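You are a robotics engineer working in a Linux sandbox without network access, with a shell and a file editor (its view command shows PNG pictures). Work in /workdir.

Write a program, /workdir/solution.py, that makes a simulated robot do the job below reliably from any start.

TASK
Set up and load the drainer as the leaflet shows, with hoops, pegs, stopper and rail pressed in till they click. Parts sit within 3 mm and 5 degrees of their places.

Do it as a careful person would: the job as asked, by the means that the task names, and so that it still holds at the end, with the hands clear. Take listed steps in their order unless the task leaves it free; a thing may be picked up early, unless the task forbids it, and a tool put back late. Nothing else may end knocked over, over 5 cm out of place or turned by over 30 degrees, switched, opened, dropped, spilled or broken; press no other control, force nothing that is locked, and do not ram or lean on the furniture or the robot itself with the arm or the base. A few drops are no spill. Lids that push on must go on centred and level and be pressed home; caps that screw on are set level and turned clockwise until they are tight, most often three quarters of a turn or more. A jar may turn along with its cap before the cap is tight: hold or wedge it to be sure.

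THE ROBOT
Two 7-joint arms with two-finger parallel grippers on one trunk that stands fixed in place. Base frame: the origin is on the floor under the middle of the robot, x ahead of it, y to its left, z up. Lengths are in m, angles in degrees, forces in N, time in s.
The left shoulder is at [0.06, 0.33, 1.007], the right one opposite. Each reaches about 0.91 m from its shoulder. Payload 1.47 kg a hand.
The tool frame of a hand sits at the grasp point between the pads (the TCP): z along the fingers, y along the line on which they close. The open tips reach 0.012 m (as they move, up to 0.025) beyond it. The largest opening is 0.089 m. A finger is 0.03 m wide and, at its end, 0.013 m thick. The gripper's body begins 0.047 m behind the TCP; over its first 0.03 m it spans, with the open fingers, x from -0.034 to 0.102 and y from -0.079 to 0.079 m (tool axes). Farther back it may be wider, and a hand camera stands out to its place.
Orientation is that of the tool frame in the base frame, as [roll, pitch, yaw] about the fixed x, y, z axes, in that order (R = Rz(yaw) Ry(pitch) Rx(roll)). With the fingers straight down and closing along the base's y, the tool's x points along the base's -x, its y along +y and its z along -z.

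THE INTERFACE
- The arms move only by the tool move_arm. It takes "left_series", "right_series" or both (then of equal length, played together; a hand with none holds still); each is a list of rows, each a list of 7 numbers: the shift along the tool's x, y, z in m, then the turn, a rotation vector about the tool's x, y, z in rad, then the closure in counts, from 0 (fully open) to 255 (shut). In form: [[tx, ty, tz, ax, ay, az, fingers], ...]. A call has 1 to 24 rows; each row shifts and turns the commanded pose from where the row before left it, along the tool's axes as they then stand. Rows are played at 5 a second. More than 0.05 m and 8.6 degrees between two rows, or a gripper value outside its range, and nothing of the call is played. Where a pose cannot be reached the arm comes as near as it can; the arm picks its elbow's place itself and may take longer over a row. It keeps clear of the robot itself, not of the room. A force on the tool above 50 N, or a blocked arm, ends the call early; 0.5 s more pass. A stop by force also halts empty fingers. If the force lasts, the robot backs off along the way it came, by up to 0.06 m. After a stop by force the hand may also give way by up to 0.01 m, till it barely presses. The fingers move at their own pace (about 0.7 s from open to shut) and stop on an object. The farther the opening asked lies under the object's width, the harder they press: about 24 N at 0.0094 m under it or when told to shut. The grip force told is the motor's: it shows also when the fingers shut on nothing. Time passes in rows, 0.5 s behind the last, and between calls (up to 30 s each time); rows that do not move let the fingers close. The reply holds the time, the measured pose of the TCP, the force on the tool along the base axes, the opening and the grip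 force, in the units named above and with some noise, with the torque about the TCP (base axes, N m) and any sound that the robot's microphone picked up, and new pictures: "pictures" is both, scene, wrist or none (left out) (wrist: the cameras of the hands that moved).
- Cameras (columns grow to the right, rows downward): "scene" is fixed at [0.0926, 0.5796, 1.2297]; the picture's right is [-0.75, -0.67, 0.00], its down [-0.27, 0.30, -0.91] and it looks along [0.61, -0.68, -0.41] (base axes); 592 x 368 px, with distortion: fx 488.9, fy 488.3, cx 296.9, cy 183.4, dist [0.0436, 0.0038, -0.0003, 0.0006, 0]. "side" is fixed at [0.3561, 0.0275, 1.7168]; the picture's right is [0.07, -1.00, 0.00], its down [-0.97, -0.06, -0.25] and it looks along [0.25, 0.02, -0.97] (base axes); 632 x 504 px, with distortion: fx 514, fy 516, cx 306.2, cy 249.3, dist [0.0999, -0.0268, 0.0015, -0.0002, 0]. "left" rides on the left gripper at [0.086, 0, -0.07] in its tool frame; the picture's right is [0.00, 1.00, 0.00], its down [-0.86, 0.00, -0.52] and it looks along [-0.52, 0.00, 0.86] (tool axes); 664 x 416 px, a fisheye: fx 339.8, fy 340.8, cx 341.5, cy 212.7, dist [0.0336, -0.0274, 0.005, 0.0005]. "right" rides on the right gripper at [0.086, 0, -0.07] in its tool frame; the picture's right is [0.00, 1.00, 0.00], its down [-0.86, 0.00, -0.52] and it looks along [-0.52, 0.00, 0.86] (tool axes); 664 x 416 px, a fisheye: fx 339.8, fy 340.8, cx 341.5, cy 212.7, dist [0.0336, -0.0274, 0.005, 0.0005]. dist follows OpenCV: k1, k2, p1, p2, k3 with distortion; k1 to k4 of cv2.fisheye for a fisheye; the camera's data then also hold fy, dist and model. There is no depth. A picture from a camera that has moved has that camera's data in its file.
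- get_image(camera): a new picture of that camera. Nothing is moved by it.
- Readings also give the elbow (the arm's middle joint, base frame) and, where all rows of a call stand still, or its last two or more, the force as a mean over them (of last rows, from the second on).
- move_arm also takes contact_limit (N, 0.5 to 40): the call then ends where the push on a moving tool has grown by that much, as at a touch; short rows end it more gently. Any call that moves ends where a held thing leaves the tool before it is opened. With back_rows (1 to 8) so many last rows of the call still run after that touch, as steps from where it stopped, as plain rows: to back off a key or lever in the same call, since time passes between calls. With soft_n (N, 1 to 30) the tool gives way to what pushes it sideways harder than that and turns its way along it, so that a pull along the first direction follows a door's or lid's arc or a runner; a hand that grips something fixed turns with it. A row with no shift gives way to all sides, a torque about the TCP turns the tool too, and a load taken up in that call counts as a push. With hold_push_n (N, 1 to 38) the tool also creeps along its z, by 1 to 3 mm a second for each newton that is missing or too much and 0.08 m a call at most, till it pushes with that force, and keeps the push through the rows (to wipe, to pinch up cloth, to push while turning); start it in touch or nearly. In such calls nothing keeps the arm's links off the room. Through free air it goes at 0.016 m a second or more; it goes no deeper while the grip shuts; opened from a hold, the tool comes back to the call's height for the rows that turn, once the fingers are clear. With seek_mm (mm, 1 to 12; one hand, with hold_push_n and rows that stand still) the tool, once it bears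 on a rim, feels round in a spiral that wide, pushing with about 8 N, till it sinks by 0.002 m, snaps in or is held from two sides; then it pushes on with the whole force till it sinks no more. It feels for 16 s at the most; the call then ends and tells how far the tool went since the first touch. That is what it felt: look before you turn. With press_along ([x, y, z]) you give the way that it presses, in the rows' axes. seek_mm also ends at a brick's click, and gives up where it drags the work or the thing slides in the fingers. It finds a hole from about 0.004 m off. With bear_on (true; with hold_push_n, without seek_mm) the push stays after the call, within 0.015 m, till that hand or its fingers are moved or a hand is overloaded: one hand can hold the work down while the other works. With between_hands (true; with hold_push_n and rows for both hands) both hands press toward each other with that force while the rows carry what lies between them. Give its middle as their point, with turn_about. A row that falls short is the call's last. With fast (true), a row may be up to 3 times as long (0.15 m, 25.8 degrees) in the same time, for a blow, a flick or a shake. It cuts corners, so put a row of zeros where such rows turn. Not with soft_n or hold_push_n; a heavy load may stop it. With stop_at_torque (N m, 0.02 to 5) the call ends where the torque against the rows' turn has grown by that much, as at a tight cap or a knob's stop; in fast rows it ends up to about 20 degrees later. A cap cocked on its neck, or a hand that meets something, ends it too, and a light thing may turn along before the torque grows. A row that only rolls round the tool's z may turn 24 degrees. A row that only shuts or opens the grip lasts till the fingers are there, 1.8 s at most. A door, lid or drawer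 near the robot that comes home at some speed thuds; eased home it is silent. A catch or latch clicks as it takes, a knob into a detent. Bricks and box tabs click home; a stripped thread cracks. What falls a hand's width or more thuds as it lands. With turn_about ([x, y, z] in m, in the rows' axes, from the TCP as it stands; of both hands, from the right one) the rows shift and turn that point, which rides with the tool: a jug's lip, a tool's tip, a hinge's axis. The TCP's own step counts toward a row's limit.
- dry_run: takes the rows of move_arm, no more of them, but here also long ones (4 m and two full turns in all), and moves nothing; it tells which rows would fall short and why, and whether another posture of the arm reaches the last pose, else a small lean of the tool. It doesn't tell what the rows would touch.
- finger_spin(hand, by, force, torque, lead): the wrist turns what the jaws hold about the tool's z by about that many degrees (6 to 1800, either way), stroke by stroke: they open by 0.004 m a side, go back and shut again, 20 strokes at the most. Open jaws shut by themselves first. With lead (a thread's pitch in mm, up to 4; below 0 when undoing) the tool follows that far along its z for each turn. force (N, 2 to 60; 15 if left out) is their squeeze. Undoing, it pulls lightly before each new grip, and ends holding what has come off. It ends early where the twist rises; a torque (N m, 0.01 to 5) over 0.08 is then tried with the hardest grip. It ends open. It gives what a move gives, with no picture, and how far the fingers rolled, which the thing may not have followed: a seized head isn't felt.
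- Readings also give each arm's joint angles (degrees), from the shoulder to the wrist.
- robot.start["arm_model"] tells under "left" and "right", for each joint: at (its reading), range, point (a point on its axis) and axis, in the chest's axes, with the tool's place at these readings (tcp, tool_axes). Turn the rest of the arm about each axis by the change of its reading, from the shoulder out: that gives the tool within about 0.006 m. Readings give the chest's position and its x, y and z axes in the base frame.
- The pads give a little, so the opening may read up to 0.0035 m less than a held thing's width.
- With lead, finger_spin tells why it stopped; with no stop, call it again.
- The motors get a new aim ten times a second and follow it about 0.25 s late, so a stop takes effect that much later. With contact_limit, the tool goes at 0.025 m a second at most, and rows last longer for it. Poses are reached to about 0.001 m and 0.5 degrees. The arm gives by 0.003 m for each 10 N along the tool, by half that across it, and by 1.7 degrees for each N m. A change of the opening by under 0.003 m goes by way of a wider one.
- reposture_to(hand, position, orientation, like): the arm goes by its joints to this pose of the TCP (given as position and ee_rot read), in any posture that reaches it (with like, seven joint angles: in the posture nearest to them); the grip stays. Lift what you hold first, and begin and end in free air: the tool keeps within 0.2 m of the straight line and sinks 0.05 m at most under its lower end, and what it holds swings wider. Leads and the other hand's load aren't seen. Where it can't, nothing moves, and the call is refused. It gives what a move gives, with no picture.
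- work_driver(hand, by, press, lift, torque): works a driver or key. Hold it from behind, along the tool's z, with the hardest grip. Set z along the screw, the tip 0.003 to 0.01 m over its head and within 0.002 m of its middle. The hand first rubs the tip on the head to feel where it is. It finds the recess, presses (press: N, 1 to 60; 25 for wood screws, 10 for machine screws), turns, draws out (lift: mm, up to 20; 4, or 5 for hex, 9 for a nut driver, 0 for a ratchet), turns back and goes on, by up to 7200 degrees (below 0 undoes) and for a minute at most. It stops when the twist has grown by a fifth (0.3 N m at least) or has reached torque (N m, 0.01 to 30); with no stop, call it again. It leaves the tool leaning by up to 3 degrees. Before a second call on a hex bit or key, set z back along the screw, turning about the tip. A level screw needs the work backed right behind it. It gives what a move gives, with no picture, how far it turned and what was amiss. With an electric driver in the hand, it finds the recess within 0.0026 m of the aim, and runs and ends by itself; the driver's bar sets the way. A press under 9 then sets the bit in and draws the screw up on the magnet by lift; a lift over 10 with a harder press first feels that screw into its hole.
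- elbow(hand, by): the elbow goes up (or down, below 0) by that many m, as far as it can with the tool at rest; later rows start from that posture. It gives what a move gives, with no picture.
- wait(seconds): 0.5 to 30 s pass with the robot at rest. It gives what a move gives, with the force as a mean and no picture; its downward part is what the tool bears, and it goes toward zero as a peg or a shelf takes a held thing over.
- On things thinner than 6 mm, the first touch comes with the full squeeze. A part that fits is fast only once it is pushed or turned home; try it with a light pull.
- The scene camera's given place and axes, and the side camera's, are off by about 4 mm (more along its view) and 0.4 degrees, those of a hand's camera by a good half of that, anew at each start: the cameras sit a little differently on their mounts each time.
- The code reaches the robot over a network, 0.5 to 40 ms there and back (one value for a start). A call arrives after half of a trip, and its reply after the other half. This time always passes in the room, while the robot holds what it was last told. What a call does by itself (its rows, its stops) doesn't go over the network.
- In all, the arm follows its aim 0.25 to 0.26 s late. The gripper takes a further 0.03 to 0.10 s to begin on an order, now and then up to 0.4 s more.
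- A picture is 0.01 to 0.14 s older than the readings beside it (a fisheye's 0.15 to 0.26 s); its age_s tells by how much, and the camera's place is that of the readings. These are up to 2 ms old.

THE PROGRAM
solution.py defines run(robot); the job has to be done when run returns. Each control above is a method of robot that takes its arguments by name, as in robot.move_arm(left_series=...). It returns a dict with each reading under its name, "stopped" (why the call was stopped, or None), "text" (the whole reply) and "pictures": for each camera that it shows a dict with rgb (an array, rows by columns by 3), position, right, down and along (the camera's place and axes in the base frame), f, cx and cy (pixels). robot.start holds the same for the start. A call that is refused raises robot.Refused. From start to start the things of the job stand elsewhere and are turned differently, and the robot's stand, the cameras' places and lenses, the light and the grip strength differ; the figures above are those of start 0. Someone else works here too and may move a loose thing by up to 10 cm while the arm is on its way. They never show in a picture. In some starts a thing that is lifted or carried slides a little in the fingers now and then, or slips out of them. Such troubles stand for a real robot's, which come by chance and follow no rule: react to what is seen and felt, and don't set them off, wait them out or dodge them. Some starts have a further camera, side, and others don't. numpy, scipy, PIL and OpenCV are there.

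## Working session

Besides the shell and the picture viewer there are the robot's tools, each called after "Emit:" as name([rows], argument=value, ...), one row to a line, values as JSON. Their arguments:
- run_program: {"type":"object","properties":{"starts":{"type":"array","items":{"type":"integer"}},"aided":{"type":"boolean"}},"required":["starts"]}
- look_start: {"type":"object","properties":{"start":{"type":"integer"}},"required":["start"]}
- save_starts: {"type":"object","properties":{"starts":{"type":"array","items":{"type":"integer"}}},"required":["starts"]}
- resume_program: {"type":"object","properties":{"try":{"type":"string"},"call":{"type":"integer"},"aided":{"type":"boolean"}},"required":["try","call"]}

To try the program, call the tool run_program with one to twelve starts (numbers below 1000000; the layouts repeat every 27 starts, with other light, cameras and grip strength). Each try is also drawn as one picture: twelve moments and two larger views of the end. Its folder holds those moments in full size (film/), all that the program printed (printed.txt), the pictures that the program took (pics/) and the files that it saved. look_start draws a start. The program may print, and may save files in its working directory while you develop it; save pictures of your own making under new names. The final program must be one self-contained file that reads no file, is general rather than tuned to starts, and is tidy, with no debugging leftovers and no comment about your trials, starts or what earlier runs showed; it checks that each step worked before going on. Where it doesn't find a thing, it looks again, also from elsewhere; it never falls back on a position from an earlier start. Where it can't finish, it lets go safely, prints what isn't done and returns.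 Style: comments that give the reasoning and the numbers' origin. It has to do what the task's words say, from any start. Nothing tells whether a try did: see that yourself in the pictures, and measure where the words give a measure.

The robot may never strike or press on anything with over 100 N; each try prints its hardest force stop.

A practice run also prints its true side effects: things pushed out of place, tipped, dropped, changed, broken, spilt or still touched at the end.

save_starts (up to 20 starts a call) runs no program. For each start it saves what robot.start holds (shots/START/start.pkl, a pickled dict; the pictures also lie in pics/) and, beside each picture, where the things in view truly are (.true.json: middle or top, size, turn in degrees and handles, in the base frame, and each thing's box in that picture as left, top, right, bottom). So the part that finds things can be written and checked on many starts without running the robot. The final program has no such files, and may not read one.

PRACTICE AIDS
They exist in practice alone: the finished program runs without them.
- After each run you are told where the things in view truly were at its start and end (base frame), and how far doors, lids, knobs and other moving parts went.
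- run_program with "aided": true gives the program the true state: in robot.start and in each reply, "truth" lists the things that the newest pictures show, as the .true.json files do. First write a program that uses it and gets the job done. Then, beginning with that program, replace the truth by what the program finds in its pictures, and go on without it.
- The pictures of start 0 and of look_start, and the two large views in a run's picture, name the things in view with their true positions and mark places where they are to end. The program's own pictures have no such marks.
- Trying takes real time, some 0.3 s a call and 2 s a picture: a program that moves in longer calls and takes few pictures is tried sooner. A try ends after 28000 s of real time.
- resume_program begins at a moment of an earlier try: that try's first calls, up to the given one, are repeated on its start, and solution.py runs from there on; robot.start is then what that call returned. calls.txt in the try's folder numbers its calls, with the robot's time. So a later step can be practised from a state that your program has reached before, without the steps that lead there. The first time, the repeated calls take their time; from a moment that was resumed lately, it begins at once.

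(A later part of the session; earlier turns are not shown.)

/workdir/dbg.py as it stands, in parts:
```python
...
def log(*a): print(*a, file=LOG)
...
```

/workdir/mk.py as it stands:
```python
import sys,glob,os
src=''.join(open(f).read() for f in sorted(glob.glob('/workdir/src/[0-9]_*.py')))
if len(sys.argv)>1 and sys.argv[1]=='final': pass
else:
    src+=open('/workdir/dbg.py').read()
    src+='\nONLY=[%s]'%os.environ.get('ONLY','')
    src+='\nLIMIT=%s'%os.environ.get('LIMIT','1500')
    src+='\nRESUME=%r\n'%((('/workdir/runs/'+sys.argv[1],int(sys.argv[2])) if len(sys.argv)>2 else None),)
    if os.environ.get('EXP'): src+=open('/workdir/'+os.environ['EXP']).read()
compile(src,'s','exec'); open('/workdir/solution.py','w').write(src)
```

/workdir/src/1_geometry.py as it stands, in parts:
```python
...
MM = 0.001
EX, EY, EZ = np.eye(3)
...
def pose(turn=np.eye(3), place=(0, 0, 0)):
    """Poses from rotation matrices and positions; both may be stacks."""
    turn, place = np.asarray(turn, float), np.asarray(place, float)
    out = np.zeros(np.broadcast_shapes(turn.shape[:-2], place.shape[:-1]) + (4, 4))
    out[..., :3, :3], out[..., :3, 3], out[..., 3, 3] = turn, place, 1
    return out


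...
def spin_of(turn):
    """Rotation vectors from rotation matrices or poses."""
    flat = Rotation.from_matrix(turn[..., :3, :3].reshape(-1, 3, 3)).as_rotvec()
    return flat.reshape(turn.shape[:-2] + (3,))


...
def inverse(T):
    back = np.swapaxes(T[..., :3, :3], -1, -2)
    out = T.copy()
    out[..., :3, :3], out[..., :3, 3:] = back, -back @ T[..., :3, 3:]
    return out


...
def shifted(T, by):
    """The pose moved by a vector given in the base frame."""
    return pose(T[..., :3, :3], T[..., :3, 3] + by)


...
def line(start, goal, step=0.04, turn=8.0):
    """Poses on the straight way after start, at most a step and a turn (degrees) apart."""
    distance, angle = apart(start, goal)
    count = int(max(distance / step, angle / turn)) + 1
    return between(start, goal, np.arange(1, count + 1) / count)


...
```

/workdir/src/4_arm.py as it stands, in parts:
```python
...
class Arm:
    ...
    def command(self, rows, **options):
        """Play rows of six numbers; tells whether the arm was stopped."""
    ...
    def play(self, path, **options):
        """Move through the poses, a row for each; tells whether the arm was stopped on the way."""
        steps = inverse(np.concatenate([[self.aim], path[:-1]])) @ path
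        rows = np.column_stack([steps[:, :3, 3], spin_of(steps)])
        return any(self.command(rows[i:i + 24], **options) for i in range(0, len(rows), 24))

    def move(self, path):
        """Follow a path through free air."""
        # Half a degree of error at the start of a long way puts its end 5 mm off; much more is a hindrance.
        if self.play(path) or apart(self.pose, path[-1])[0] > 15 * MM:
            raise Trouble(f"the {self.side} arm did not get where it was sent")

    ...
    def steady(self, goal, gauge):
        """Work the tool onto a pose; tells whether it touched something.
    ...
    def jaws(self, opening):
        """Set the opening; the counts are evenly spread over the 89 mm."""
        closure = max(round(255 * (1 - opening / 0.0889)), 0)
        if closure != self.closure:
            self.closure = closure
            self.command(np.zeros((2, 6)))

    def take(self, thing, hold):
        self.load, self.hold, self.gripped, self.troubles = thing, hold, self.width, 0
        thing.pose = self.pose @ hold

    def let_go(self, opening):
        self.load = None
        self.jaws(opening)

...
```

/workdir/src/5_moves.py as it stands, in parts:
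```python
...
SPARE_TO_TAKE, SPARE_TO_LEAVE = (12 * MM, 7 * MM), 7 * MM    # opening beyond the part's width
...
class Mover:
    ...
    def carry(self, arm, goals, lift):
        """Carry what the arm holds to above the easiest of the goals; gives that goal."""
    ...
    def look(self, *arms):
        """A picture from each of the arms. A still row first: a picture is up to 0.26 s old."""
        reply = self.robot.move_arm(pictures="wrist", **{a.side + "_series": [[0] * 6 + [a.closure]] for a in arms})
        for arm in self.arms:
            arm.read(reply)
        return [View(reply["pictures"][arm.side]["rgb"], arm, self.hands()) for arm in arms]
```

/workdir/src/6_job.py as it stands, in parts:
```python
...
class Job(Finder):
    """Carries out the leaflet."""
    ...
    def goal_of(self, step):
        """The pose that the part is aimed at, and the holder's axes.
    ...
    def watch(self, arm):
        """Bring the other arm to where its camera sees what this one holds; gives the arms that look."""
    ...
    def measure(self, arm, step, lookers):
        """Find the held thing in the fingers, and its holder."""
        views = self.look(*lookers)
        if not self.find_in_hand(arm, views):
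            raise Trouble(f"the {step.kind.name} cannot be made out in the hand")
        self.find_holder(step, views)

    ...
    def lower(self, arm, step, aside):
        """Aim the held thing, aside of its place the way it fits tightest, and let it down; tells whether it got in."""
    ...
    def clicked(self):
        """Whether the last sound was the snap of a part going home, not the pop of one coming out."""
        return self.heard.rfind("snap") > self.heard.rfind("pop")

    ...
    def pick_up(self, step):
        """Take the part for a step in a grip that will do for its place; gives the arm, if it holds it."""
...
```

Emit:
run_program(starts=[5,7,10,14], aided=true)

```text
start 5: the program ran to its end; ended at 828 s after 306 calls; force stops 0; side effects: none; picture: runs/029_start5/film.png
truly, at the start (base frame, m): drainer base middle [0.701, -0.055, 0.767], turned -90.0 degrees; hooked cutlery cup middle [0.623, -0.302, 0.796], turned -175.0 degrees; cup divider middle [0.544, -0.328, 0.756], turned 55.0 degrees; saucer middle [0.716, 0.141, 0.813], turned -90.0 degrees; saucer middle [0.716, 0.206, 0.813], turned -90.0 degrees; amber tea glass middle [0.571, 0.135, 0.788], turned -90.0 degrees; amber tea glass middle [0.571, 0.225, 0.788], turned -90.0 degrees; saucer hoop middle [0.561, 0.055, 0.791], turned -90.0 degrees; saucer hoop middle [0.561, 0.01, 0.791], turned -90.0 degrees; saucer hoop middle [0.561, -0.035, 0.791], turned -90.0 degrees; orange peg middle [0.561, -0.085, 0.781], turned -90.0 degrees; orange peg middle [0.561, -0.13, 0.781], turned -90.0 degrees; black drain stopper middle [0.773, -0.294, 0.764], turned -155.0 degrees; steel rail middle [0.711, -0.24, 0.812], turned -90.0 degrees; brown parts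 board middle [0.656, -0.055, 0.778], turned -90.0 degrees; yellow dish cloth middle [0.746, -0.514, 0.762]
truly, at the end (base frame, m): drainer base middle [0.701, -0.055, 0.767], turned -90.0 degrees; hooked cutlery cup middle [0.717, -0.142, 0.829], turned -90.0 degrees; cup divider middle [0.544, -0.328, 0.756], turned 55.0 degrees; saucer middle [0.716, 0.141, 0.813], turned -90.0 degrees; saucer middle [0.716, 0.206, 0.813], turned -90.0 degrees; amber tea glass middle [0.571, 0.135, 0.788], turned -90.0 degrees; amber tea glass middle [0.571, 0.225, 0.788], turned -90.0 degrees; saucer hoop middle [0.701, -0.005, 0.799], turned -90.0 degrees; saucer hoop middle [0.701, 0.025, 0.799], turned -90.0 degrees; saucer hoop middle [0.701, 0.055, 0.799], turned -90.0 degrees; orange peg middle [0.666, -0.063, 0.789], turned -90.0 degrees; orange peg middle [0.736, -0.063, 0.789], turned -86.0 degrees; black drain stopper middle [0.649, -0.13, 0.772], turned -95.0 degrees; steel rail middle [0.716, -0.165, 0.821], turned -90.0 degrees; red checked tea towel middle [0.69, 0.438, 0.759]; yellow dish cloth middle [0.746, -0.514, 0.762]
hoop: in place, 0.8 mm and 0.1 degrees off
hoop: in place, 0.9 mm and 0.2 degrees off
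hoop: in place, 0.4 mm and 0.3 degrees off
peg: in place, 0.2 mm and 0.1 degrees off
peg: in place, 0.5 mm and 0.2 degrees off
stopper: in place, 0.4 mm and 0.1 degrees off
rail: in place, 1.6 mm and 0.2 degrees off
cup: the cup is 5.9 mm and 9 degrees off its place
cup: the cup has shifted
cup: the cup is 8.2 mm and 10 degrees off its place
cup: the cup is 7.6 mm and 10 degrees off its place
cup: the cup is 8.4 mm and 9 degrees off its place
Not done: cup, divider, saucer, saucer, glass, glass

start 7: the program ran to its end; ended at 846 s after 303 calls; force stops 0; side effects: none; picture: runs/029_start7/film.png
truly, at the start (base frame, m): drainer base middle [0.701, -0.005, 0.767], turned -90.0 degrees; hooked cutlery cup middle [0.711, -0.276, 0.796], turned -90.0 degrees; cup divider middle [0.575, -0.174, 0.756], turned 63.0 degrees; saucer middle [0.716, 0.191, 0.813], turned -90.0 degrees; saucer middle [0.716, 0.256, 0.813], turned -90.0 degrees; amber tea glass middle [0.571, 0.185, 0.788], turned -90.0 degrees; amber tea glass middle [0.571, 0.275, 0.788], turned -90.0 degrees; saucer hoop middle [0.561, 0.105, 0.791], turned -90.0 degrees; saucer hoop middle [0.561, 0.06, 0.791], turned -90.0 degrees; saucer hoop middle [0.561, 0.015, 0.791], turned -90.0 degrees; orange peg middle [0.561, -0.035, 0.781], turned -90.0 degrees; orange peg middle [0.561, -0.08, 0.781], turned -90.0 degrees; black drain stopper middle [0.631, -0.196, 0.764], turned -139.0 degrees; steel rail middle [0.711, -0.19, 0.812], turned -90.0 degrees; brown parts board middle [0.656, -0.005, 0.778], turned -90.0 degrees
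truly, at the end (base frame, m): drainer base middle [0.701, -0.005, 0.767], turned -90.0 degrees; hooked cutlery cup middle [0.718, -0.092, 0.829], turned -90.0 degrees; cup divider middle [0.575, -0.174, 0.756], turned 63.0 degrees; saucer middle [0.716, 0.191, 0.813], turned -90.0 degrees; saucer middle [0.716, 0.256, 0.813], turned -90.0 degrees; amber tea glass middle [0.571, 0.185, 0.788], turned -90.0 degrees; amber tea glass middle [0.571, 0.275, 0.788], turned -90.0 degrees; saucer hoop middle [0.701, 0.045, 0.799], turned -90.0 degrees; saucer hoop middle [0.701, 0.075, 0.799], turned -90.0 degrees; saucer hoop middle [0.701, 0.105, 0.799], turned -90.0 degrees; orange peg middle [0.666, -0.013, 0.789], turned -89.0 degrees; orange peg middle [0.736, -0.013, 0.789], turned -59.0 degrees; black drain stopper middle [0.649, -0.08, 0.772], turned -139.0 degrees; steel rail middle [0.717, -0.115, 0.821], turned -90.0 degrees; red checked tea towel middle [0.69, 0.488, 0.759]; yellow dish cloth middle [0.746, -0.464, 0.762]
hoop: in place, 0.3 mm and 0.2 degrees off
hoop: the hoop has come unclicked
hoop: in place, 0.4 mm and 0.4 degrees off
hoop: in place, 0.5 mm and 0.3 degrees off
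peg: in place, 0.6 mm and 0.3 degrees off
peg: in place, 0.5 mm and 0.3 degrees off
stopper: in place, 0.4 mm and 0.0 degrees off
rail: in place, 1.1 mm and 0.4 degrees off
cup: the cup has left the right hand
cup: the cup is 4.8 mm and 8 degrees off its place
cup: the cup has shifted
cup: the cup is 5.7 mm and 4 degrees off its place
cup: the cup was not where it had been
Not done: cup, divider, saucer, saucer, glass, glass

start 10: the program ran to its end; ended at 432 s after 167 calls; force stops 0; side effects: none; picture: runs/029_start10/film.png
truly, at the start (base frame, m): drainer base middle [0.701, 0.095, 0.767], turned -90.0 degrees; hooked cutlery cup middle [0.653, -0.163, 0.796], turned 53.0 degrees; cup divider middle [0.583, -0.073, 0.756], turned -151.0 degrees; saucer middle [0.716, 0.291, 0.813], turned -90.0 degrees; saucer middle [0.716, 0.356, 0.813], turned -90.0 degrees; amber tea glass middle [0.571, 0.285, 0.788], turned -90.0 degrees; amber tea glass middle [0.571, 0.375, 0.788], turned -90.0 degrees; saucer hoop middle [0.561, 0.205, 0.791], turned -90.0 degrees; saucer hoop middle [0.561, 0.16, 0.791], turned -90.0 degrees; saucer hoop middle [0.561, 0.115, 0.791], turned -90.0 degrees; orange peg middle [0.561, 0.065, 0.781], turned -90.0 degrees; orange peg middle [0.561, 0.02, 0.781], turned -90.0 degrees; black drain stopper middle [0.574, -0.191, 0.764], turned 57.0 degrees; steel rail middle [0.711, -0.09, 0.812], turned -90.0 degrees; brown parts board middle [0.656, 0.095, 0.778], turned -90.0 degrees; yellow dish cloth middle [0.746, -0.364, 0.762]
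truly, at the end (base frame, m): drainer base middle [0.701, 0.095, 0.767], turned -90.0 degrees; hooked cutlery cup middle [0.653, -0.163, 0.796], turned 53.0 degrees; cup divider middle [0.584, -0.073, 0.756], turned -151.0 degrees; saucer middle [0.716, 0.291, 0.813], turned -90.0 degrees; saucer middle [0.716, 0.356, 0.813], turned -90.0 degrees; amber tea glass middle [0.571, 0.285, 0.788], turned -90.0 degrees; amber tea glass middle [0.571, 0.375, 0.788], turned -90.0 degrees; saucer hoop middle [0.701, 0.145, 0.799], turned -90.0 degrees; saucer hoop middle [0.701, 0.175, 0.799], turned -90.0 degrees; saucer hoop middle [0.701, 0.205, 0.799], turned -90.0 degrees; orange peg middle [0.666, 0.087, 0.789], turned -90.0 degrees; orange peg middle [0.736, 0.087, 0.789], turned -91.0 degrees; black drain stopper middle [0.574, -0.191, 0.764], turned 57.0 degrees; steel rail middle [0.711, -0.09, 0.812], turned -90.0 degrees; red checked tea towel middle [0.69, 0.588, 0.759]; yellow dish cloth middle [0.746, -0.364, 0.762]
hoop: in place, 0.5 mm and 0.3 degrees off
hoop: in place, 0.3 mm and 0.3 degrees off
hoop: in place, 0.7 mm and 0.3 degrees off
peg: in place, 0.3 mm and 0.0 degrees off
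peg: in place, 0.4 mm and 0.1 degrees off
stopper: the hand met something on its way to the stopper
stopper: the hand met something on its way to the stopper
stopper: the hand met something on its way to the stopper
stopper: the hand met something on its way to the stopper
stopper: the hand met something on its way to the stopper
Not done: stopper, rail, cup, divider, saucer, saucer, glass, glass

start 14: the program ran to its end; ended at 1029 s after 319 calls; force stops 0; side effects: none; picture: runs/029_start14/film.png
truly, at the start (base frame, m): drainer base middle [0.701, 0.095, 0.767], turned -90.0 degrees; hooked cutlery cup middle [0.618, -0.184, 0.796], turned 85.0 degrees; cup divider middle [0.592, -0.015, 0.756], turned -9.0 degrees; saucer middle [0.716, 0.291, 0.813], turned -90.0 degrees; saucer middle [0.716, 0.356, 0.813], turned -90.0 degrees; amber tea glass middle [0.571, 0.285, 0.788], turned -90.0 degrees; amber tea glass middle [0.571, 0.375, 0.788], turned -90.0 degrees; saucer hoop middle [0.561, 0.205, 0.791], turned -90.0 degrees; saucer hoop middle [0.561, 0.16, 0.791], turned -90.0 degrees; saucer hoop middle [0.561, 0.115, 0.791], turned -90.0 degrees; orange peg middle [0.561, 0.065, 0.781], turned -90.0 degrees; orange peg middle [0.561, 0.02, 0.781], turned -90.0 degrees; black drain stopper middle [0.775, -0.208, 0.764], turned 156.0 degrees; steel rail middle [0.711, -0.09, 0.812], turned -90.0 degrees; brown parts board middle [0.656, 0.095, 0.778], turned -90.0 degrees
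truly, at the end (base frame, m): drainer base middle [0.701, 0.095, 0.767], turned -90.0 degrees; hooked cutlery cup middle [0.716, 0.007, 0.83], turned -90.0 degrees; cup divider middle [0.592, -0.015, 0.756], turned -9.0 degrees; saucer middle [0.716, 0.291, 0.813], turned -90.0 degrees; saucer middle [0.716, 0.356, 0.813], turned -90.0 degrees; amber tea glass middle [0.571, 0.285, 0.788], turned -90.0 degrees; amber tea glass middle [0.571, 0.375, 0.788], turned -90.0 degrees; saucer hoop middle [0.701, 0.145, 0.799], turned -90.0 degrees; saucer hoop middle [0.7, 0.175, 0.799], turned -90.0 degrees; saucer hoop middle [0.7, 0.205, 0.799], turned -89.0 degrees; orange peg middle [0.666, 0.086, 0.789], turned -89.0 degrees; orange peg middle [0.736, 0.087, 0.789], turned -90.0 degrees; black drain stopper middle [0.649, 0.019, 0.772], turned 156.0 degrees; steel rail middle [0.715, -0.016, 0.821], turned -90.0 degrees; yellow dish cloth middle [0.746, -0.364, 0.762]; bamboo linen crate middle [0.75, -0.39, 0.765], turned -90.0 degrees
hoop: in place, 1.1 mm and 0.2 degrees off
hoop: in place, 1.4 mm and 0.3 degrees off
hoop: the right arm finds no way
hoop: in place, 1.3 mm and 0.3 degrees off
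peg: in place, 0.6 mm and 0.2 degrees off
peg: in place, 0.8 mm and 0.2 degrees off
stopper: in place, 0.7 mm and 0.1 degrees off
rail: in place, 1.3 mm and 0.8 degrees off
cup: the cup is 3.1 mm and 2 degrees off its place
cup: the cup is 4.8 mm and 10 degrees off its place
cup: the cup has shifted
cup: the cup is nowhere to be seen
cup: no grip on the cup is within reach
```

```bash
cd /workdir; for s in 5 7 14; do echo "--- $s"; awk '/== step 7/{c++} c==1' runs/029_start$s/log.txt | cut -c1-210 | head -45; done
```

```text
--- 5
== step 7 cup call 171 t404
   fetch cup right cost 0.7 w57+12 z[ 0.01 -0.18 -0.98] x[ 0.08 -0.98  0.18]
  #172 t410 r n16  p[ 620.9 -297.6  910.3] e[-0.7 -1.   1.2] F[0 0 1] w11.6  
  #173 t411 r n2  p[ 621.  -297.6  910.3] e[-0.6 -1.   1.2] F[-1  0  0] w68.8  
  #174 t412 r n1  p[ 621.  -297.6  910.3] e[-0.6 -1.   1.2] F[0 0 0] w68.8  
      fit cup match 0.83 tint 0.36 n[70] moved [0.2 0.1 0.2] 0.2deg err[-1.  -0.6 -0.2] tilt 0.5/0 cpu 0.2
  #175 t415 r n9 c3.0 p[ 620.9 -296.2  865.2] e[-0.9  0.1  0.9] F[0 0 0] w68.8  
  #176 t416 r n5 c3.0 p[ 621.  -300.4  844.2] e[-1.  -0.3  0.6] F[0 0 0] w68.8  
  #177 t417 r n1 c3.0 p[ 622.3 -300.5  840.1] e[0.2 0.3 0.4] F[-1  1  0] w68.8  
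  #178 t418 r n1 c3.0 p[ 622.7 -301.1  840.3] e[ 0.6 -0.3  0.6] F[ 0  0 -1] w68.8  
  #179 t420 r n2  p[ 622.4 -300.6  840.2] e[0.3 0.2 0.5] F[0 0 0] w57.3  
  #180 t421 r n3  p[ 621.7 -301.   852.4] e[-0.4 -0.2  0.7] F[ 0  1 -1] w57.3  
  #181 t425 l n20  p[ 420.9  419.3 1052.9] e[ 0.9 -0.7  2.9] F[ 0 -1  0] w57.0  
  #182 t431 r n24  p[ 714.9 -137.5  959.1] e[0.5 1.1 1.9] F[0 1 0] w57.3  
  #183 t432 r n2  p[ 714.4 -139.2  911.8] e[ 0.  -0.6 -0.1] F[ 0  0 -1] w57.3  
  #184 t437 l n17  p[718.3  38.5 954.9] e[ 2.6  0.5 -0.7] F[ 0 -1  0] w57.0  
   watch 2 [0.05 0.28 0.11] cpu 1.2
  #185 t438 l n1  p[718.2  38.5 954.8] e[ 2.5  0.5 -0.8] F[0 0 0] w57.0  
      fit cup match 0.67 tint 0.47 n[111, 26] moved [-0.9 -0.  -0.5] 0.4deg err[-0.  -0.1 -0. ] tilt 0.4/0 cpu 2.3
      fit base match 0.76 tint 0.50 n[110, 146] moved [0.2 1.4 0. ] 0.1deg err[0.2 1.3 1.1] tilt 0.0/0 cpu 0.8
  #186 t442 r n3 c3.0 p[ 715.2 -148.3  907.3] e[ 0.2 -0.2 -0.2] F[0 0 0] w57.3  
  #187 t444 r n4 c3.0 p[ 715.1 -148.2  891.6] e[ 0.1 -0.1 -0.9] F[ 0  1 -1] w57.3  
  #188 t444 r n1 c3.0 p[ 714.7 -150.6  893.6] e[-0.3 -0.3 -0.4] F[0 0 0] w57.3  
  #189 t445 r n1 c3.0 p[ 715.1 -151.2  891.9] e[ 0.1 -0.9 -0.1] F[-1 -1 -1] w57.3  
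  #190 t446 r n1 c3.0 p[ 715.2 -151.1  892.1] e[ 0.2 -0.8  0.1] F[-1  0 -2] w57.3  
  #191 t446 r n1 c3.0 p[ 714.8 -149.9  892. ] e[-0.2  0.4  0. ] F[ 0  0 -1] w57.3  
  #192 t448 r n10 c2 p[ 714.9 -149.   889.1]  F[0 0 0] w57.3 TOUCH5 
   lower False left 12.6
  #193 t449 r n3  p[ 714.6 -149.2  912.5] e[-0.3 -0.2  1.1] F[1 0 0] w57.3  
  #194 t450 r n1  p[ 714.2 -140.9  912.2] e[-0.1 -1.8  0.8] F[ 0  0 -1] w57.3  
  #195 t451 l n1  p[718.2  38.4 954.8] e[ 2.5  0.4 -0.8] F[0 1 0] w57.0  
      fit cup match 0.67 tint 0.45 n[111, 27] moved [-0.1 -0.  -0.1] 0.0deg err[-0.4  0.2 -0.6] tilt 0.5/0 cpu 2.4
      fit base match 0.77 tint 0.49 n[110, 146] moved [0.4 1.2 0. ] 0.0deg err[0.4 1.2 1.1] tilt 0.0/0 cpu 0.8
  #196 t455 r n2 c3.0 p[ 715.4 -148.6  908.8] e[ 0.4 -0.6  1.2] F[ 1  0 -2] w57.3  
  #197 t456 r n4 c3.0 p[ 714.7 -148.9  893.3] e[-0.3 -0.9  0.7] F[0 0 0] w57.3  
  #198 t457 r n1 c3.0 p[ 715.1 -151.1  894.4] e[ 0.1 -0.9  0.3] F[0 0 0] w57.3  
  #199 t458 r n1 c3.0 p[ 714.2 -149.9  892.7] e[-0.8  0.3  0.6] F[ 1  1 -1] w57.3  
  #200 t459 r n1 c3.0 p[ 714.7 -150.5  892.4] e[-0.3 -0.3  0.3] F[0 1 0] w56.7  
  #201 t461 r n10 c2 p[ 714.2 -151.6  883. ] e[-0.8 -1.4  0. ] F[0 0 0] w56.7  
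   lower True left 6.4
  #202 t462 r n2  p[ 714.3 -151.5  883.1] e[-0.7 -1.3  0.1] F[-1  0  0] w64.4  heard: pop
  #203 t464 r n5  p[ 708.6 -151.2  953.2] e[-1.2  0.3  0.5] F[0 0 0] w64.4  
  #204 t465 l n1  p[718.2  38.4 954.8] e[ 2.5  0.4 -0.8] F[0 0 0] w57.0  
      fit base match 0.78 tint 0.42 n[102, 134] moved [ 0.3  1.3 -0. ] 0.1deg err[0.4 1.2 1.1] tilt 0.0/0 cpu 1.3
      fit cup match 0.52 tint 0.61 n[60, 39] moved [-0.2  2.1 -5.5] 8.9deg err[-1.3 -6.4 -2.4] tilt 8.9/10 cpu 0.9
--- 7
== step 7 cup call 197 t446
   fetch cup right cost 0.4 w57+12 z[ 0.17  0.   -0.99] x[ 0.99 -0.    0.17]
  #198 t451 r n8  p[ 703.2 -276.8  908.3] e[-1.9 -1.5  0.2] F[ 0 -1  0] w11.6  
  #199 t453 r n2  p[ 703.3 -276.6  908.3] e[-1.8 -1.3  0.2] F[ 0  0 -1] w69.1  
  #200 t454 r n1  p[ 703.3 -276.6  908.3] e[-1.8 -1.3  0.2] F[0 1 0] w69.1  
      fit cup match 0.81 tint 0.34 n[72] moved [ 0.3 -0.2 -0. ] 0.1deg err[ 0.3  0.7 -1.5] tilt 0.2/0 cpu 0.3
  #201 t456 r n10 c3.0 p[ 704.6 -275.4  864. ] e[-0.9  0.2  0.9] F[ 1  0 -1] w69.1  
  #202 t458 r n5 c3.0 p[ 708.5 -276.5  843.4] e[-0.6 -1.   1. ] F[ 0 -2  0] w69.1  
  #203 t459 r n1 c3.0 p[ 709.1 -275.3  838.9] e[-0.7  0.2  0.5] F[0 0 1] w69.1  
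  #204 t460 r n2  p[ 709.2 -275.4  838.9] e[-0.6  0.1  0.5] F[0 0 0] w57.0  
  #205 t461 r n3  p[ 709.4 -275.5  851.6] e[-0.4 -0.   1.2] F[0 0 0] w57.0  
  #206 t466 l n19  p[ 417.8  417.2 1050.1] e[-2.2 -2.8  0.1] F[ 1 -1  0] w21.1  
  #207 t469 r n19  p[ 716.6 -133.3 1004.3]  F[1 1 0] w0.0 stopped in row 14 (right hand): the held thing left the tool; the commanded pose is now the measured one heard: thud
>> cup: the cup has left the right hand
  #208 t470 r n2  p[ 716.  -134.8 1051.3] e[-0.6 -1.5 -3. ] F[0 0 0] w0.0  
  #209 t477 r n18  p[ 678.5 -245.4  858.4] e[-1.9 -1.5 -1.7] F[0 0 0] w0.0  
  #210 t477 r n1  p[ 678.6 -245.3  858.5] e[-1.8 -1.4 -1.6] F[-1  0  0] w0.0  
  #211 t482 r n5  p[ 677.  -246.5  857.8] e[-1.6 -1.2 -0.7] F[0 0 0] w0.0  
  #212 t482 r n1  p[ 676.9 -246.5  857.7] e[-1.7 -1.2 -0.8] F[0 0 0] w0.0  
  #213 t490 r n18  p[ 600.9 -133.5  863.7] e[-2.9 -0.5 -0.5] F[0 0 0] w0.0  
  #214 t490 r n1  p[ 601.3 -133.5  863.1] e[-2.5 -0.5 -1.1] F[0 0 0] w0.0  
   admit cup [0 0 0 0 0]
  #215 t524 r n13  p[ 418.7 -419.6 1048.3] e[-1.3  0.4 -1.7] F[-1  0  0] w0.0  
  #216 t528 r reposture_to n0  p[ 622.6  -72.1 1049.9]  F[0 1 0] w0.0  
  #217 t530 r n9  p[622.8 -72.5 861.4] e[ 0.5 -0.6 -1.6] F[0 0 0] w0.0  
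  #218 t531 r n1  p[622.9 -72.6 861.7] e[ 0.6 -0.7 -1.3] F[ 0  0 -1] w0.0  
  #219 t538 l n17  p[682.9  37.3 913.2] e[-2.3 -2.   0.4] F[ 0  1 -1] w21.1  
  #220 t539 l n1  p[682.9  37.5 913.4] e[-2.3 -1.8  0.6] F[-1  0  1] w21.1  
  #221 t548 r n24  p[ 418.7 -419.5 1050.3] e[-1.3  0.5  0.3] F[0 0 0] w0.0  
  #222 t551 l n13  p[600.9  14.5 864.4] e[-1.7 -1.5  0.3] F[1 0 1] w21.1  
  #223 t552 l n1  p[600.9  14.4 864.3] e[-1.7 -1.6  0.2] F[0 0 0] w21.1  
   admit cup [0 0 0 0 0]
  #224 t585 l n13  p[ 615.  -223.2  865.4] e[-0.3 -4.2  1.2] F[0 1 1] w21.1  
  #225 t586 l n1  p[ 615.  -223.2  865.6] e[-0.3 -4.2  1.4] F[0 0 0] w21.1  
  #226 t592 r n17  p[ 679.  -385.7  859.8] e[ 0.5  0.7 -0.3] F[0 0 1] w0.0  
  #227 t592 r n1  p[ 678.7 -385.6  859.3] e[ 0.2  0.8 -0.8] F[0 0 0] w0.0  
  #228 t598 r n17  p[ 725.8 -275.3  923. ] e[-0.5  0.5  0.8] F[1 0 0] w0.0  
  #229 t598 r n1  p[ 725.9 -275.4  923. ] e[-0.4  0.4  0.8] F[-1  0  0] w0.0  
   admit cup [0.51 0.   0.   0.   0.  ] [ 724.5 -296.4  795. ] err[ 0.5 -0.4 -1. ] tilt 0.2/0
--- 14
== step 7 cup call 180 t436
   fetch cup right cost 1.9 w57+12 z[-0.34  0.04 -0.94] x[ 0.94 -0.09 -0.34]
  #181 t440 r n10  p[ 627.9 -185.6  908.7] e[-1.3 -0.7  1.2] F[-1  0  1] w12.2  
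  #182 t442 r n2  p[ 627.9 -185.7  908.5] e[-1.3 -0.8  1. ] F[0 0 0] w69.0  
  #183 t443 r n1  p[ 627.9 -185.7  908.5] e[-1.3 -0.8  1. ] F[0 1 0] w69.0  
      fit cup match 0.78 tint 0.60 n[81] moved [ 0.7 -0.3 -0.1] 0.3deg err[ 0.5  0.1 -0.6] tilt 0.3/0 cpu 0.3
  #184 t446 r n10 c3.0 p[ 628.1 -185.4  865.7] e[-1.7 -0.2  3.3] F[ 0  0 -1] w69.0  
  #185 t447 r n5 c3.0 p[ 621.4 -183.7  844.3] e[-1.3  0.8  1.7] F[0 0 0] w69.0  
  #186 t448 r n1 c3.0 p[ 619.9 -184.5  839.7] e[-1.4 -0.2  0.8] F[-1  0 -1] w69.0  
  #187 t449 r n1 c3.0 p[ 620.8 -185.1  838.6] e[-0.5 -0.8 -0.3] F[0 0 0] w69.0  
  #188 t450 r n1 c3.0 p[ 621.5 -183.2  839.5] e[0.2 1.1 0.6] F[0 0 1] w69.0  
  #189 t450 r n1 c3.0 p[ 621.2 -184.2  839.3] e[-0.1  0.1  0.4] F[ 1 -1 -1] w69.0  
  #190 t452 r n2  p[ 622.  -184.4  840.8] e[ 0.7 -0.1  1.9] F[0 0 2] w56.9  
  #191 t453 r n3  p[ 620.5 -184.9  851.1] e[-0.8 -0.6  0.2] F[ 1  0 -1] w56.9  
  #192 t457 l n18  p[ 417.2  421.9 1053.4] e[-2.8  1.9  3.4] F[0 0 0] w20.8  
  #193 t463 r n24  p[ 673.5  -75.6 1001. ] e[ 0.8 -1.2 -0.1] F[0 0 0] w56.9  
  #194 t467 r n19  p[714.    9.7 912.6] e[ 0.7 -1.8  1.5] F[0 0 0] w56.9  
  #195 t473 l n19  p[667.1 178.4 973.7] e[-3.3  0.7 -2. ] F[0 0 0] w20.8  
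   watch 2 [-0.05  0.28  0.11] cpu 1.5
  #196 t474 l n1  p[667.  178.5 973.9] e[-3.4  0.8 -1.8] F[0 0 1] w20.8  
      fit cup match 0.59 tint 0.52 n[96, 27] moved [ 1.4  0.  -2.3] 0.7deg err[ 0.7  0.5 -1.2] tilt 0.9/1 cpu 2.3
      fit base match 0.78 tint 0.43 n[93, 76] moved [-0.9  0.1 -0.1] 0.1deg err[-0.6  0.   0.5] tilt 0.0/0 cpu 0.7
  #197 t478 r n2 c3.0 p[712.2   0.5 908.2] e[-0.2 -1.4 -0.2] F[ 0  0 -1] w56.9  
  #198 t479 r n4 c3.0 p[713.4   1.7 894.5] e[ 1.  -0.2  1.1] F[0 1 0] w56.9  
  #199 t480 r n1 c3.0 p[712.5   0.7 895.4] e[0.1 1.  0.5] F[0 0 0] w56.9  
  #200 t481 r n1 c3.0 p[712.2  -0.5 893.8] e[-0.2 -0.2  0.9] F[ 0  0 -1] w56.9  
  #201 t482 r n1 c3.0 p[712.6  -0.8 893. ] e[ 0.2 -0.5  0.1] F[0 0 0] w56.9  
  #202 t482 r n1 c3.0 p[712.5  -0.7 893. ] e[ 0.1 -0.4  0.1] F[ 0  0 -1] w56.9  
  #203 t483 r n1 c3.0 p[712.9   0.3 892.6] e[ 0.5  0.6 -0.3] F[0 0 0] w56.9  
  #204 t484 r n1 c3.0 p[712.3  -0.6 893.1] e[-0.1 -0.3  0.2] F[ 0  0 -1] w56.9  
  #205 t486 r n10 c2 p[712.4  -1.  884.4] e[-0.  -0.7  0.6] F[ 0 -1  0] w56.9  
   lower True left 7.0
  #206 t487 r n2  p[712.4  -1.  884.4] e[-0.  -0.7  0.6] F[0 0 0] w64.3  
  #207 t489 r n5  p[702.2  -2.3 953.3] e[-2.  -1.3  0.3] F[0 0 0] w64.1  
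  #208 t490 l n1  p[666.9 178.7 973.9] e[-3.5  1.  -1.8] F[-1  0 -1] w20.8  
      fit base match 0.79 tint 0.38 n[87, 65] moved [-0.9 -0.  -0.1] 0.2deg err[-0.6 -0.1  0.5] tilt 0.0/0 cpu 0.8
      fit cup match 0.78 tint 0.45 n[78, 36] moved [-2.8 -0.3 -1.3] 2.3deg err[-0.4  0.2 -0.7] tilt 2.2/2 cpu 0.8
>> cup: the cup is 3.1 mm and 2 degrees off its place
```

```bash
cd /workdir; for s in 5 7 14; do echo "--- $s"; grep -B4 -A1 'pop' runs/029_start$s/log.txt | cut -c1-170; done; cat x1.py; grep -h -B1 'pop' runs/02[0-6]*/log.txt | cut -c1-150
```

```text
--- 5
  #199 t458 r n1 c3.0 p[ 714.2 -149.9  892.7] e[-0.8  0.3  0.6] F[ 1  1 -1] w57.3  
  #200 t459 r n1 c3.0 p[ 714.7 -150.5  892.4] e[-0.3 -0.3  0.3] F[0 1 0] w56.7  
  #201 t461 r n10 c2 p[ 714.2 -151.6  883. ] e[-0.8 -1.4  0. ] F[0 0 0] w56.7  
   lower True left 6.4
  #202 t462 r n2  p[ 714.3 -151.5  883.1] e[-0.7 -1.3  0.1] F[-1  0  0] w64.4  heard: pop
  #203 t464 r n5  p[ 708.6 -151.2  953.2] e[-1.2  0.3  0.5] F[0 0 0] w64.4  
--- 7
  #68 t172 l n19 c2.5 p[701.5  77.3 838.9]  F[-1  0  0] w50.1 TOUCH15 
   lower True left 0.9
  #69 t174 l n12 c13 p[701.1  76.9 837.9]  F[-1 -1  0] w50.1 TOUCH6 heard: snap
   press True
  #70 t175 l n2  p[701.6  77.9 837.4] e[ 0.5  1.  -0.5] F[0 0 0] w56.8  heard: pop
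  #71 t176 l n5  p[701.8  82.9 905.8] e[ 0.2  0.7 -1.2] F[ 0 -1  0] w56.8  
--
  #246 t665 r n1 c3.0 p[ 715.4 -100.3  889.9] e[ 1.   0.  -1.8] F[0 0 0] w57.0  
  #247 t666 r n1 c3.0 p[ 713.8 -100.9  888.5] e[-0.6 -0.6 -1.2] F[2 0 1] w57.0  
  #248 t666 r n1 c3.0 p[714.7 -99.9 890. ] e[0.3 0.4 0.3] F[ 1  0 -1] w57.0  
  #249 t667 r n1 c3.0 p[ 714.5 -100.1  889.6] e[ 0.1  0.2 -0.1] F[0 0 0] w57.0  
  #250 t670 r n10 c2 p[ 713.3 -100.   880.8] e[-1.1  0.3  0.2] F[0 1 0] w57.0  heard: pop
   lower True left 6.6
--- 14
  #215 t510 l n5 c3.0 p[708.    0.8 875.8] e[-1.6  0.3 -2.2] F[ 0 -2  0] w69.7  
  #216 t511 l n1 c3.0 p[710.6  -0.5 874. ] e[-0.4 -0.8 -0.2] F[0 0 1] w69.7  
  #217 t511 l n1 c3.0 p[710.    0.8 873.5] e[-1.   0.5 -0.7] F[-1  0  0] w69.7  
  #218 t512 l n1 c3.0 p[710.9   0.4 873.6] e[-0.1  0.1 -0.6] F[1 0 0] w69.7  
  #219 t514 l n2  p[711.2   0.9 873.5] e[ 0.2  0.6 -0.7] F[0 0 1] w57.1  heard: pop
  #220 t515 l n3  p[710.9   1.4 886.3] e[-0.1  1.1  0.1] F[-1  0  0] w57.1  
def work(job):
    arm=job.arms[1]; rail=job.all_of(RAILS)[0]; R=job.all_of(TRAY)[0].pose@at(*np.array([*RAIL_SLOT,FLOOR])*MM)
    def tool(x,y,z): return pose(R[:3,:3]@(about(EZ,90)@DOWN)[:3,:3],apply(R,np.array([x,y,z])*MM)+0.0245*EZ)
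    T=tool(0,0,150); P,S=arm.postures(T); job.travel(arm,T,P[np.argmin(S+effort(P,arm.joints))])
    arm.jaws(0)
    def popped(): return 'pop' in job.heard
    job.heard=''
    def creep(way,step,count,most):
        for i in range(count):
            arm.command(np.array([[*(arm.pose[:3,:3].T@(way*step*MM)),0,0,0]]+[[0]*6]*4))
            F=np.array(job.robot.last['right_contact_force']); log('      ',F,job.robot.last['right_torque'])
            if popped() or abs(F@way)>most: break
        arm.command(np.array([[*(arm.pose[:3,:3].T@(-way*step*MM)),0,0,0]]*min(24,i+6)))
    if MODE==0:
        if not popped():
            log('--- side')
            arm.move(line(arm.aim,tool(30,0,135),0.01)); arm.move(line(arm.aim,tool(30,0,99),0.01)); arm.move(line(arm.aim,tool(18,0,99),0.005)); creep(-R[:3,0],0.25,40,8)
            arm.move(line(arm.aim,tool(30,0,99),0.005));arm.move(line(arm.aim,tool(30,0,150),0.01))
    else:
        log('--- cup rim')
        arm.move(line(arm.aim,tool(-47,0,135),0.01)); arm.feel(tool(-47,0,112.5)); creep(-EZ,0.5,30,9)
        arm.move(line(arm.aim,tool(-47,0,150),0.005))
Job.work=work; Job.finish=lambda job:0
MODE=RESUME[1]==66
right_joint angles
  #56 t137 r n4  p[ 715.6 -173.8  905.6] e[-0.3 -0.9 -9.6] F[ 0 -2  1] w0.0  heard: pop
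--
       [-3.5 -0.6  9.3] [-0.01, 0.09, 0.0]
  #62 t147 r n18  p[ 670.5 -172.5  909.9] e[-0.5 -0.4 -5.7] F[0 0 0] w0.0  heard: pop
--
  #48 t123 r n4  p[ 715.7 -202.1  888.4] e[-0.2  0.8  0.2] F[1 0 1] w0.0  
  #49 t124 r n4  p[ 715.5 -184.6  887.5] e[-0.4  1.3 -0.7] F[1 0 0] w0.0  heard: pop
--
       [-0.4 -0.2 -0.6] [0.01, 0.02, -0.04]
  #69 t155 r n5  p[ 716.  -185.9  883.6] e[ 0.1 -0.  -0.6] F[1 0 0] w0.0  heard: pop
```

```bash
cd /workdir; awk '/== step 5/{c++} c==1' runs/029_start10/log.txt | cut -c1-210 | head -30; grep -B12 'finds no way' runs/029_start14/log.txt | cut -c1-200
```

```text
== step 5 stopper call 137 t342
   fetch stopper right cost 1.8 w18+12 z[ 0.15 -0.09 -0.98] x[ 0.85 -0.49  0.18]
  #138 t353 r n13  p[ 423.8 -422.3 1048.6] e[ 3.8 -2.3 -1.4] F[1 0 1] w88.9  
  #139 t356 r reposture_to n0  p[ 521.7 -200.3 1050.5]  F[0 0 0] w88.9  
  #140 t360 r n9  p[ 566.5 -186.   860.9] e[-0.2  1.2 -0.2] F[ 0 -1 -1] w88.9  
  #141 t361 r n2  p[ 566.5 -185.9  860.9] e[-0.2  1.3 -0.2] F[0 0 0] w29.6  
  #142 t362 r n1  p[ 566.5 -185.8  860.9] e[-0.2  1.4 -0.2] F[0 0 0] w29.6  
      fit stopper match 0.88 tint 0.31 n[8] moved [ 0.1  0.  -0. ] 0.1deg err[-0.1 -0.2 -0.4] tilt 0.2/0 cpu 0.2
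  #143 t365 r n10 c3.0 p[ 565.9 -187.2  816.5] e[-0.9 -0.1  0.4] F[0 1 0] w29.6  
  #144 t366 r n5 c3.0 p[ 569.3 -187.5  804.2]  F[0 0 0] w29.6 TOUCH5 
  #145 t368 r n5  p[ 564.8 -186.2  873.9] e[-0.7 -0.9  0.1] F[0 0 0] w29.6  
>> stopper: the hand met something on its way to the stopper
  #70 t201 l n8  p[559.1 206.  897.8] e[-2.   0.9 -2.4] F[0 0 0] w55.9  
  #71 t202 l n2  p[559.1 205.9 897.8] e[-2.   0.8 -2.4] F[-1  0  0] w62.1  
  #72 t203 l n1  p[559.1 205.9 897.8] e[-2.   0.8 -2.4] F[ 0 -1  1] w62.1  
      fit hoop match 0.87 tint 0.69 n[29] moved [-0.1  0.4 -0.1] 0.4deg err[-0.1  0.4 -0.1] tilt 0.5/0 cpu 0.2
  #73 t206 l n10 c3.0 p[561.2 205.8 853.2] e[ 0.2 -0.1 -1.9] F[ 0  0 -1] w62.1  
  #74 t207 l n5 c3.0 p[561.6 206.3 832.5] e[ 0.6  0.5 -1.6] F[1 0 0] w62.1  
  #75 t208 l n1 c3.0 p[561.8 205.5 828. ] e[ 0.8 -0.2 -2.1] F[0 1 0] w62.1  
  #76 t209 l n1 c3.0 p[560.9 205.6 830.6] e[-0.1 -0.1  0.5] F[0 0 0] w62.1  
  #77 t210 l n2  p[561.  205.6 830.8] e[ 0.  -0.1  0.7] F[ 0 -1  1] w49.6  
  #78 t211 l n3  p[562.1 205.1 842.3] e[ 1.1 -0.6  0.2] F[0 0 0] w49.6  
  #79 t215 l n15  p[699.2 146.1 868.1] e[-2.   1.2  1.3] F[ 0  0 -1] w49.6  
  #80 reposture_to REFUSED it found no way there; nothing moved
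>> hoop: the right arm finds no way
```

```bash
cd /workdir; cat > x1.py <<'EOF'
def work(job):
    step=job.steps[1]; job.heard='snap'
    arm=job.pick_up(step); cup=arm.load; goal,axes=job.goal_of(step); job.carry(arm,goal[None],axes@step.entry[0])
    lookers=job.watch(arm); job.measure(arm,step,lookers)
    step.release=-0.006
    for aside in (0,0.5,1):
        above=arm.pose
        if job.lower(arm,step,aside*MM): break
        arm.move(line(arm.aim,shifted(arm.aim,0.01*EZ),0.005)); arm.move(line(arm.aim,above,0.01))
    hold=arm.hold; final=goal@inverse(hold); G=axes/(0.35*MM,1*MM,1.5*MM)
    def feel(tag):
        arm.command(np.zeros((5,6))); r=job.robot.last; s=arm.side
        log('   ##',tag,'clicked' if job.clicked() else 'POPPED','off',((arm.pose-final)[:3,3]@axes*1e3).round(1),'rot',np.degrees(spin_of(arm.pose@inverse(final))@axes).round(1),'F',(np.array(r[s+'_contact_force'])@axes).round(1),'T',(np.array(r[s+'_torque'])@axes).round(2),'w%.1f'%(arm.width*1e3))
    feel('landed')
    for h in (0,3,6,0,3,6,0,9,6,0):
        log('---- trial',h)
        for k in range(3):
            if job.clicked(): break
            arm.feel(shifted(final,3*MM*EZ),8); arm.steady(shifted(final,3*MM*EZ),G); feel('over')
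            arm.play(line(arm.aim,shifted(arm.aim,-0.028*EZ),2.5*MM),contact_limit=13); feel('pressed')
        if h:
            arm.feel(shifted(final,h*MM*EZ),8); arm.steady(shifted(final,h*MM*EZ),G); feel('raised')
        arm.let_go(arm.width+SPARE_TO_LEAVE); feel('released')
        if not job.clicked():
            arm.jaws(1); arm.move(line(arm.aim,shifted(final,-6*MM*axes[:,0]),0.003))
        else:
            arm.feel(final); arm.steady(final,G)
        job.look(*lookers); log('   ##',[(t['centre'],t.get('tilt')) for t in job.robot.truth if t['name'] in('hooked cutlery cup','steel rail')])
        arm.jaws(0); arm.take(cup,hold); feel('regripped')
Job.work=work; Job.finish=lambda job:0
EOF
ONLY=6,7,8,11,12 EXP=x1.py python3 mk.py 019_start5 44
```

```text
(no output)
```

Emit:
resume_program(try="019_start5", call=44, aided=true)

```text
start 5: the program ran to its end; ended at 475 s after 295 calls; force stops 0; side effects: drainer cup is still touched; picture: runs/030_start5/film.png
truly, at the start (base frame, m): drainer base middle [0.701, -0.055, 0.767], turned -90.0 degrees; hooked cutlery cup middle [0.623, -0.302, 0.796], turned -175.0 degrees; cup divider middle [0.544, -0.328, 0.756], turned 55.0 degrees; saucer middle [0.716, 0.141, 0.813], turned -90.0 degrees; saucer middle [0.716, 0.206, 0.813], turned -90.0 degrees; amber tea glass middle [0.571, 0.135, 0.788], turned -90.0 degrees; amber tea glass middle [0.571, 0.225, 0.788], turned -90.0 degrees; saucer hoop middle [0.561, 0.055, 0.791], turned -90.0 degrees; saucer hoop middle [0.561, 0.01, 0.791], turned -90.0 degrees; saucer hoop middle [0.561, -0.035, 0.791], turned -90.0 degrees; orange peg middle [0.561, -0.085, 0.781], turned -90.0 degrees; orange peg middle [0.561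, -0.13, 0.781], turned -90.0 degrees; black drain stopper middle [0.773, -0.294, 0.764], turned -155.0 degrees; steel rail middle [0.711, -0.24, 0.812], turned -90.0 degrees; brown parts board middle [0.656, -0.055, 0.778], turned -90.0 degrees; yellow dish cloth middle [0.746, -0.514, 0.762]
truly, at the end (base frame, m): drainer base middle [0.702, -0.054, 0.767], turned -90.0 degrees; hooked cutlery cup middle [0.713, -0.196, 0.831], turned 90.0 degrees; cup divider middle [0.544, -0.328, 0.756], turned 55.0 degrees; saucer middle [0.716, 0.141, 0.813], turned -90.0 degrees; saucer middle [0.716, 0.206, 0.813], turned -90.0 degrees; amber tea glass middle [0.571, 0.135, 0.788], turned -90.0 degrees; amber tea glass middle [0.571, 0.225, 0.788], turned -90.0 degrees; saucer hoop middle [0.561, 0.055, 0.791], turned -90.0 degrees; saucer hoop middle [0.561, 0.01, 0.791], turned -90.0 degrees; saucer hoop middle [0.561, -0.035, 0.791], turned -90.0 degrees; orange peg middle [0.561, -0.085, 0.781], turned -90.0 degrees; orange peg middle [0.561, -0.13, 0.781], turned -90.0 degrees; black drain stopper middle [0.773, -0.294, 0.764], turned -155.0 degrees; steel rail middle [0.717, -0.175, 0.821], turned -90.0 degrees; brown parts board middle [0.656, -0.055, 0.778], turned -90.0 degrees; drainer leaflet middle [0.899, -0.055, 0.873], turned -90.0 degrees
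Not done: rail, cup, divider, glass, glass
```

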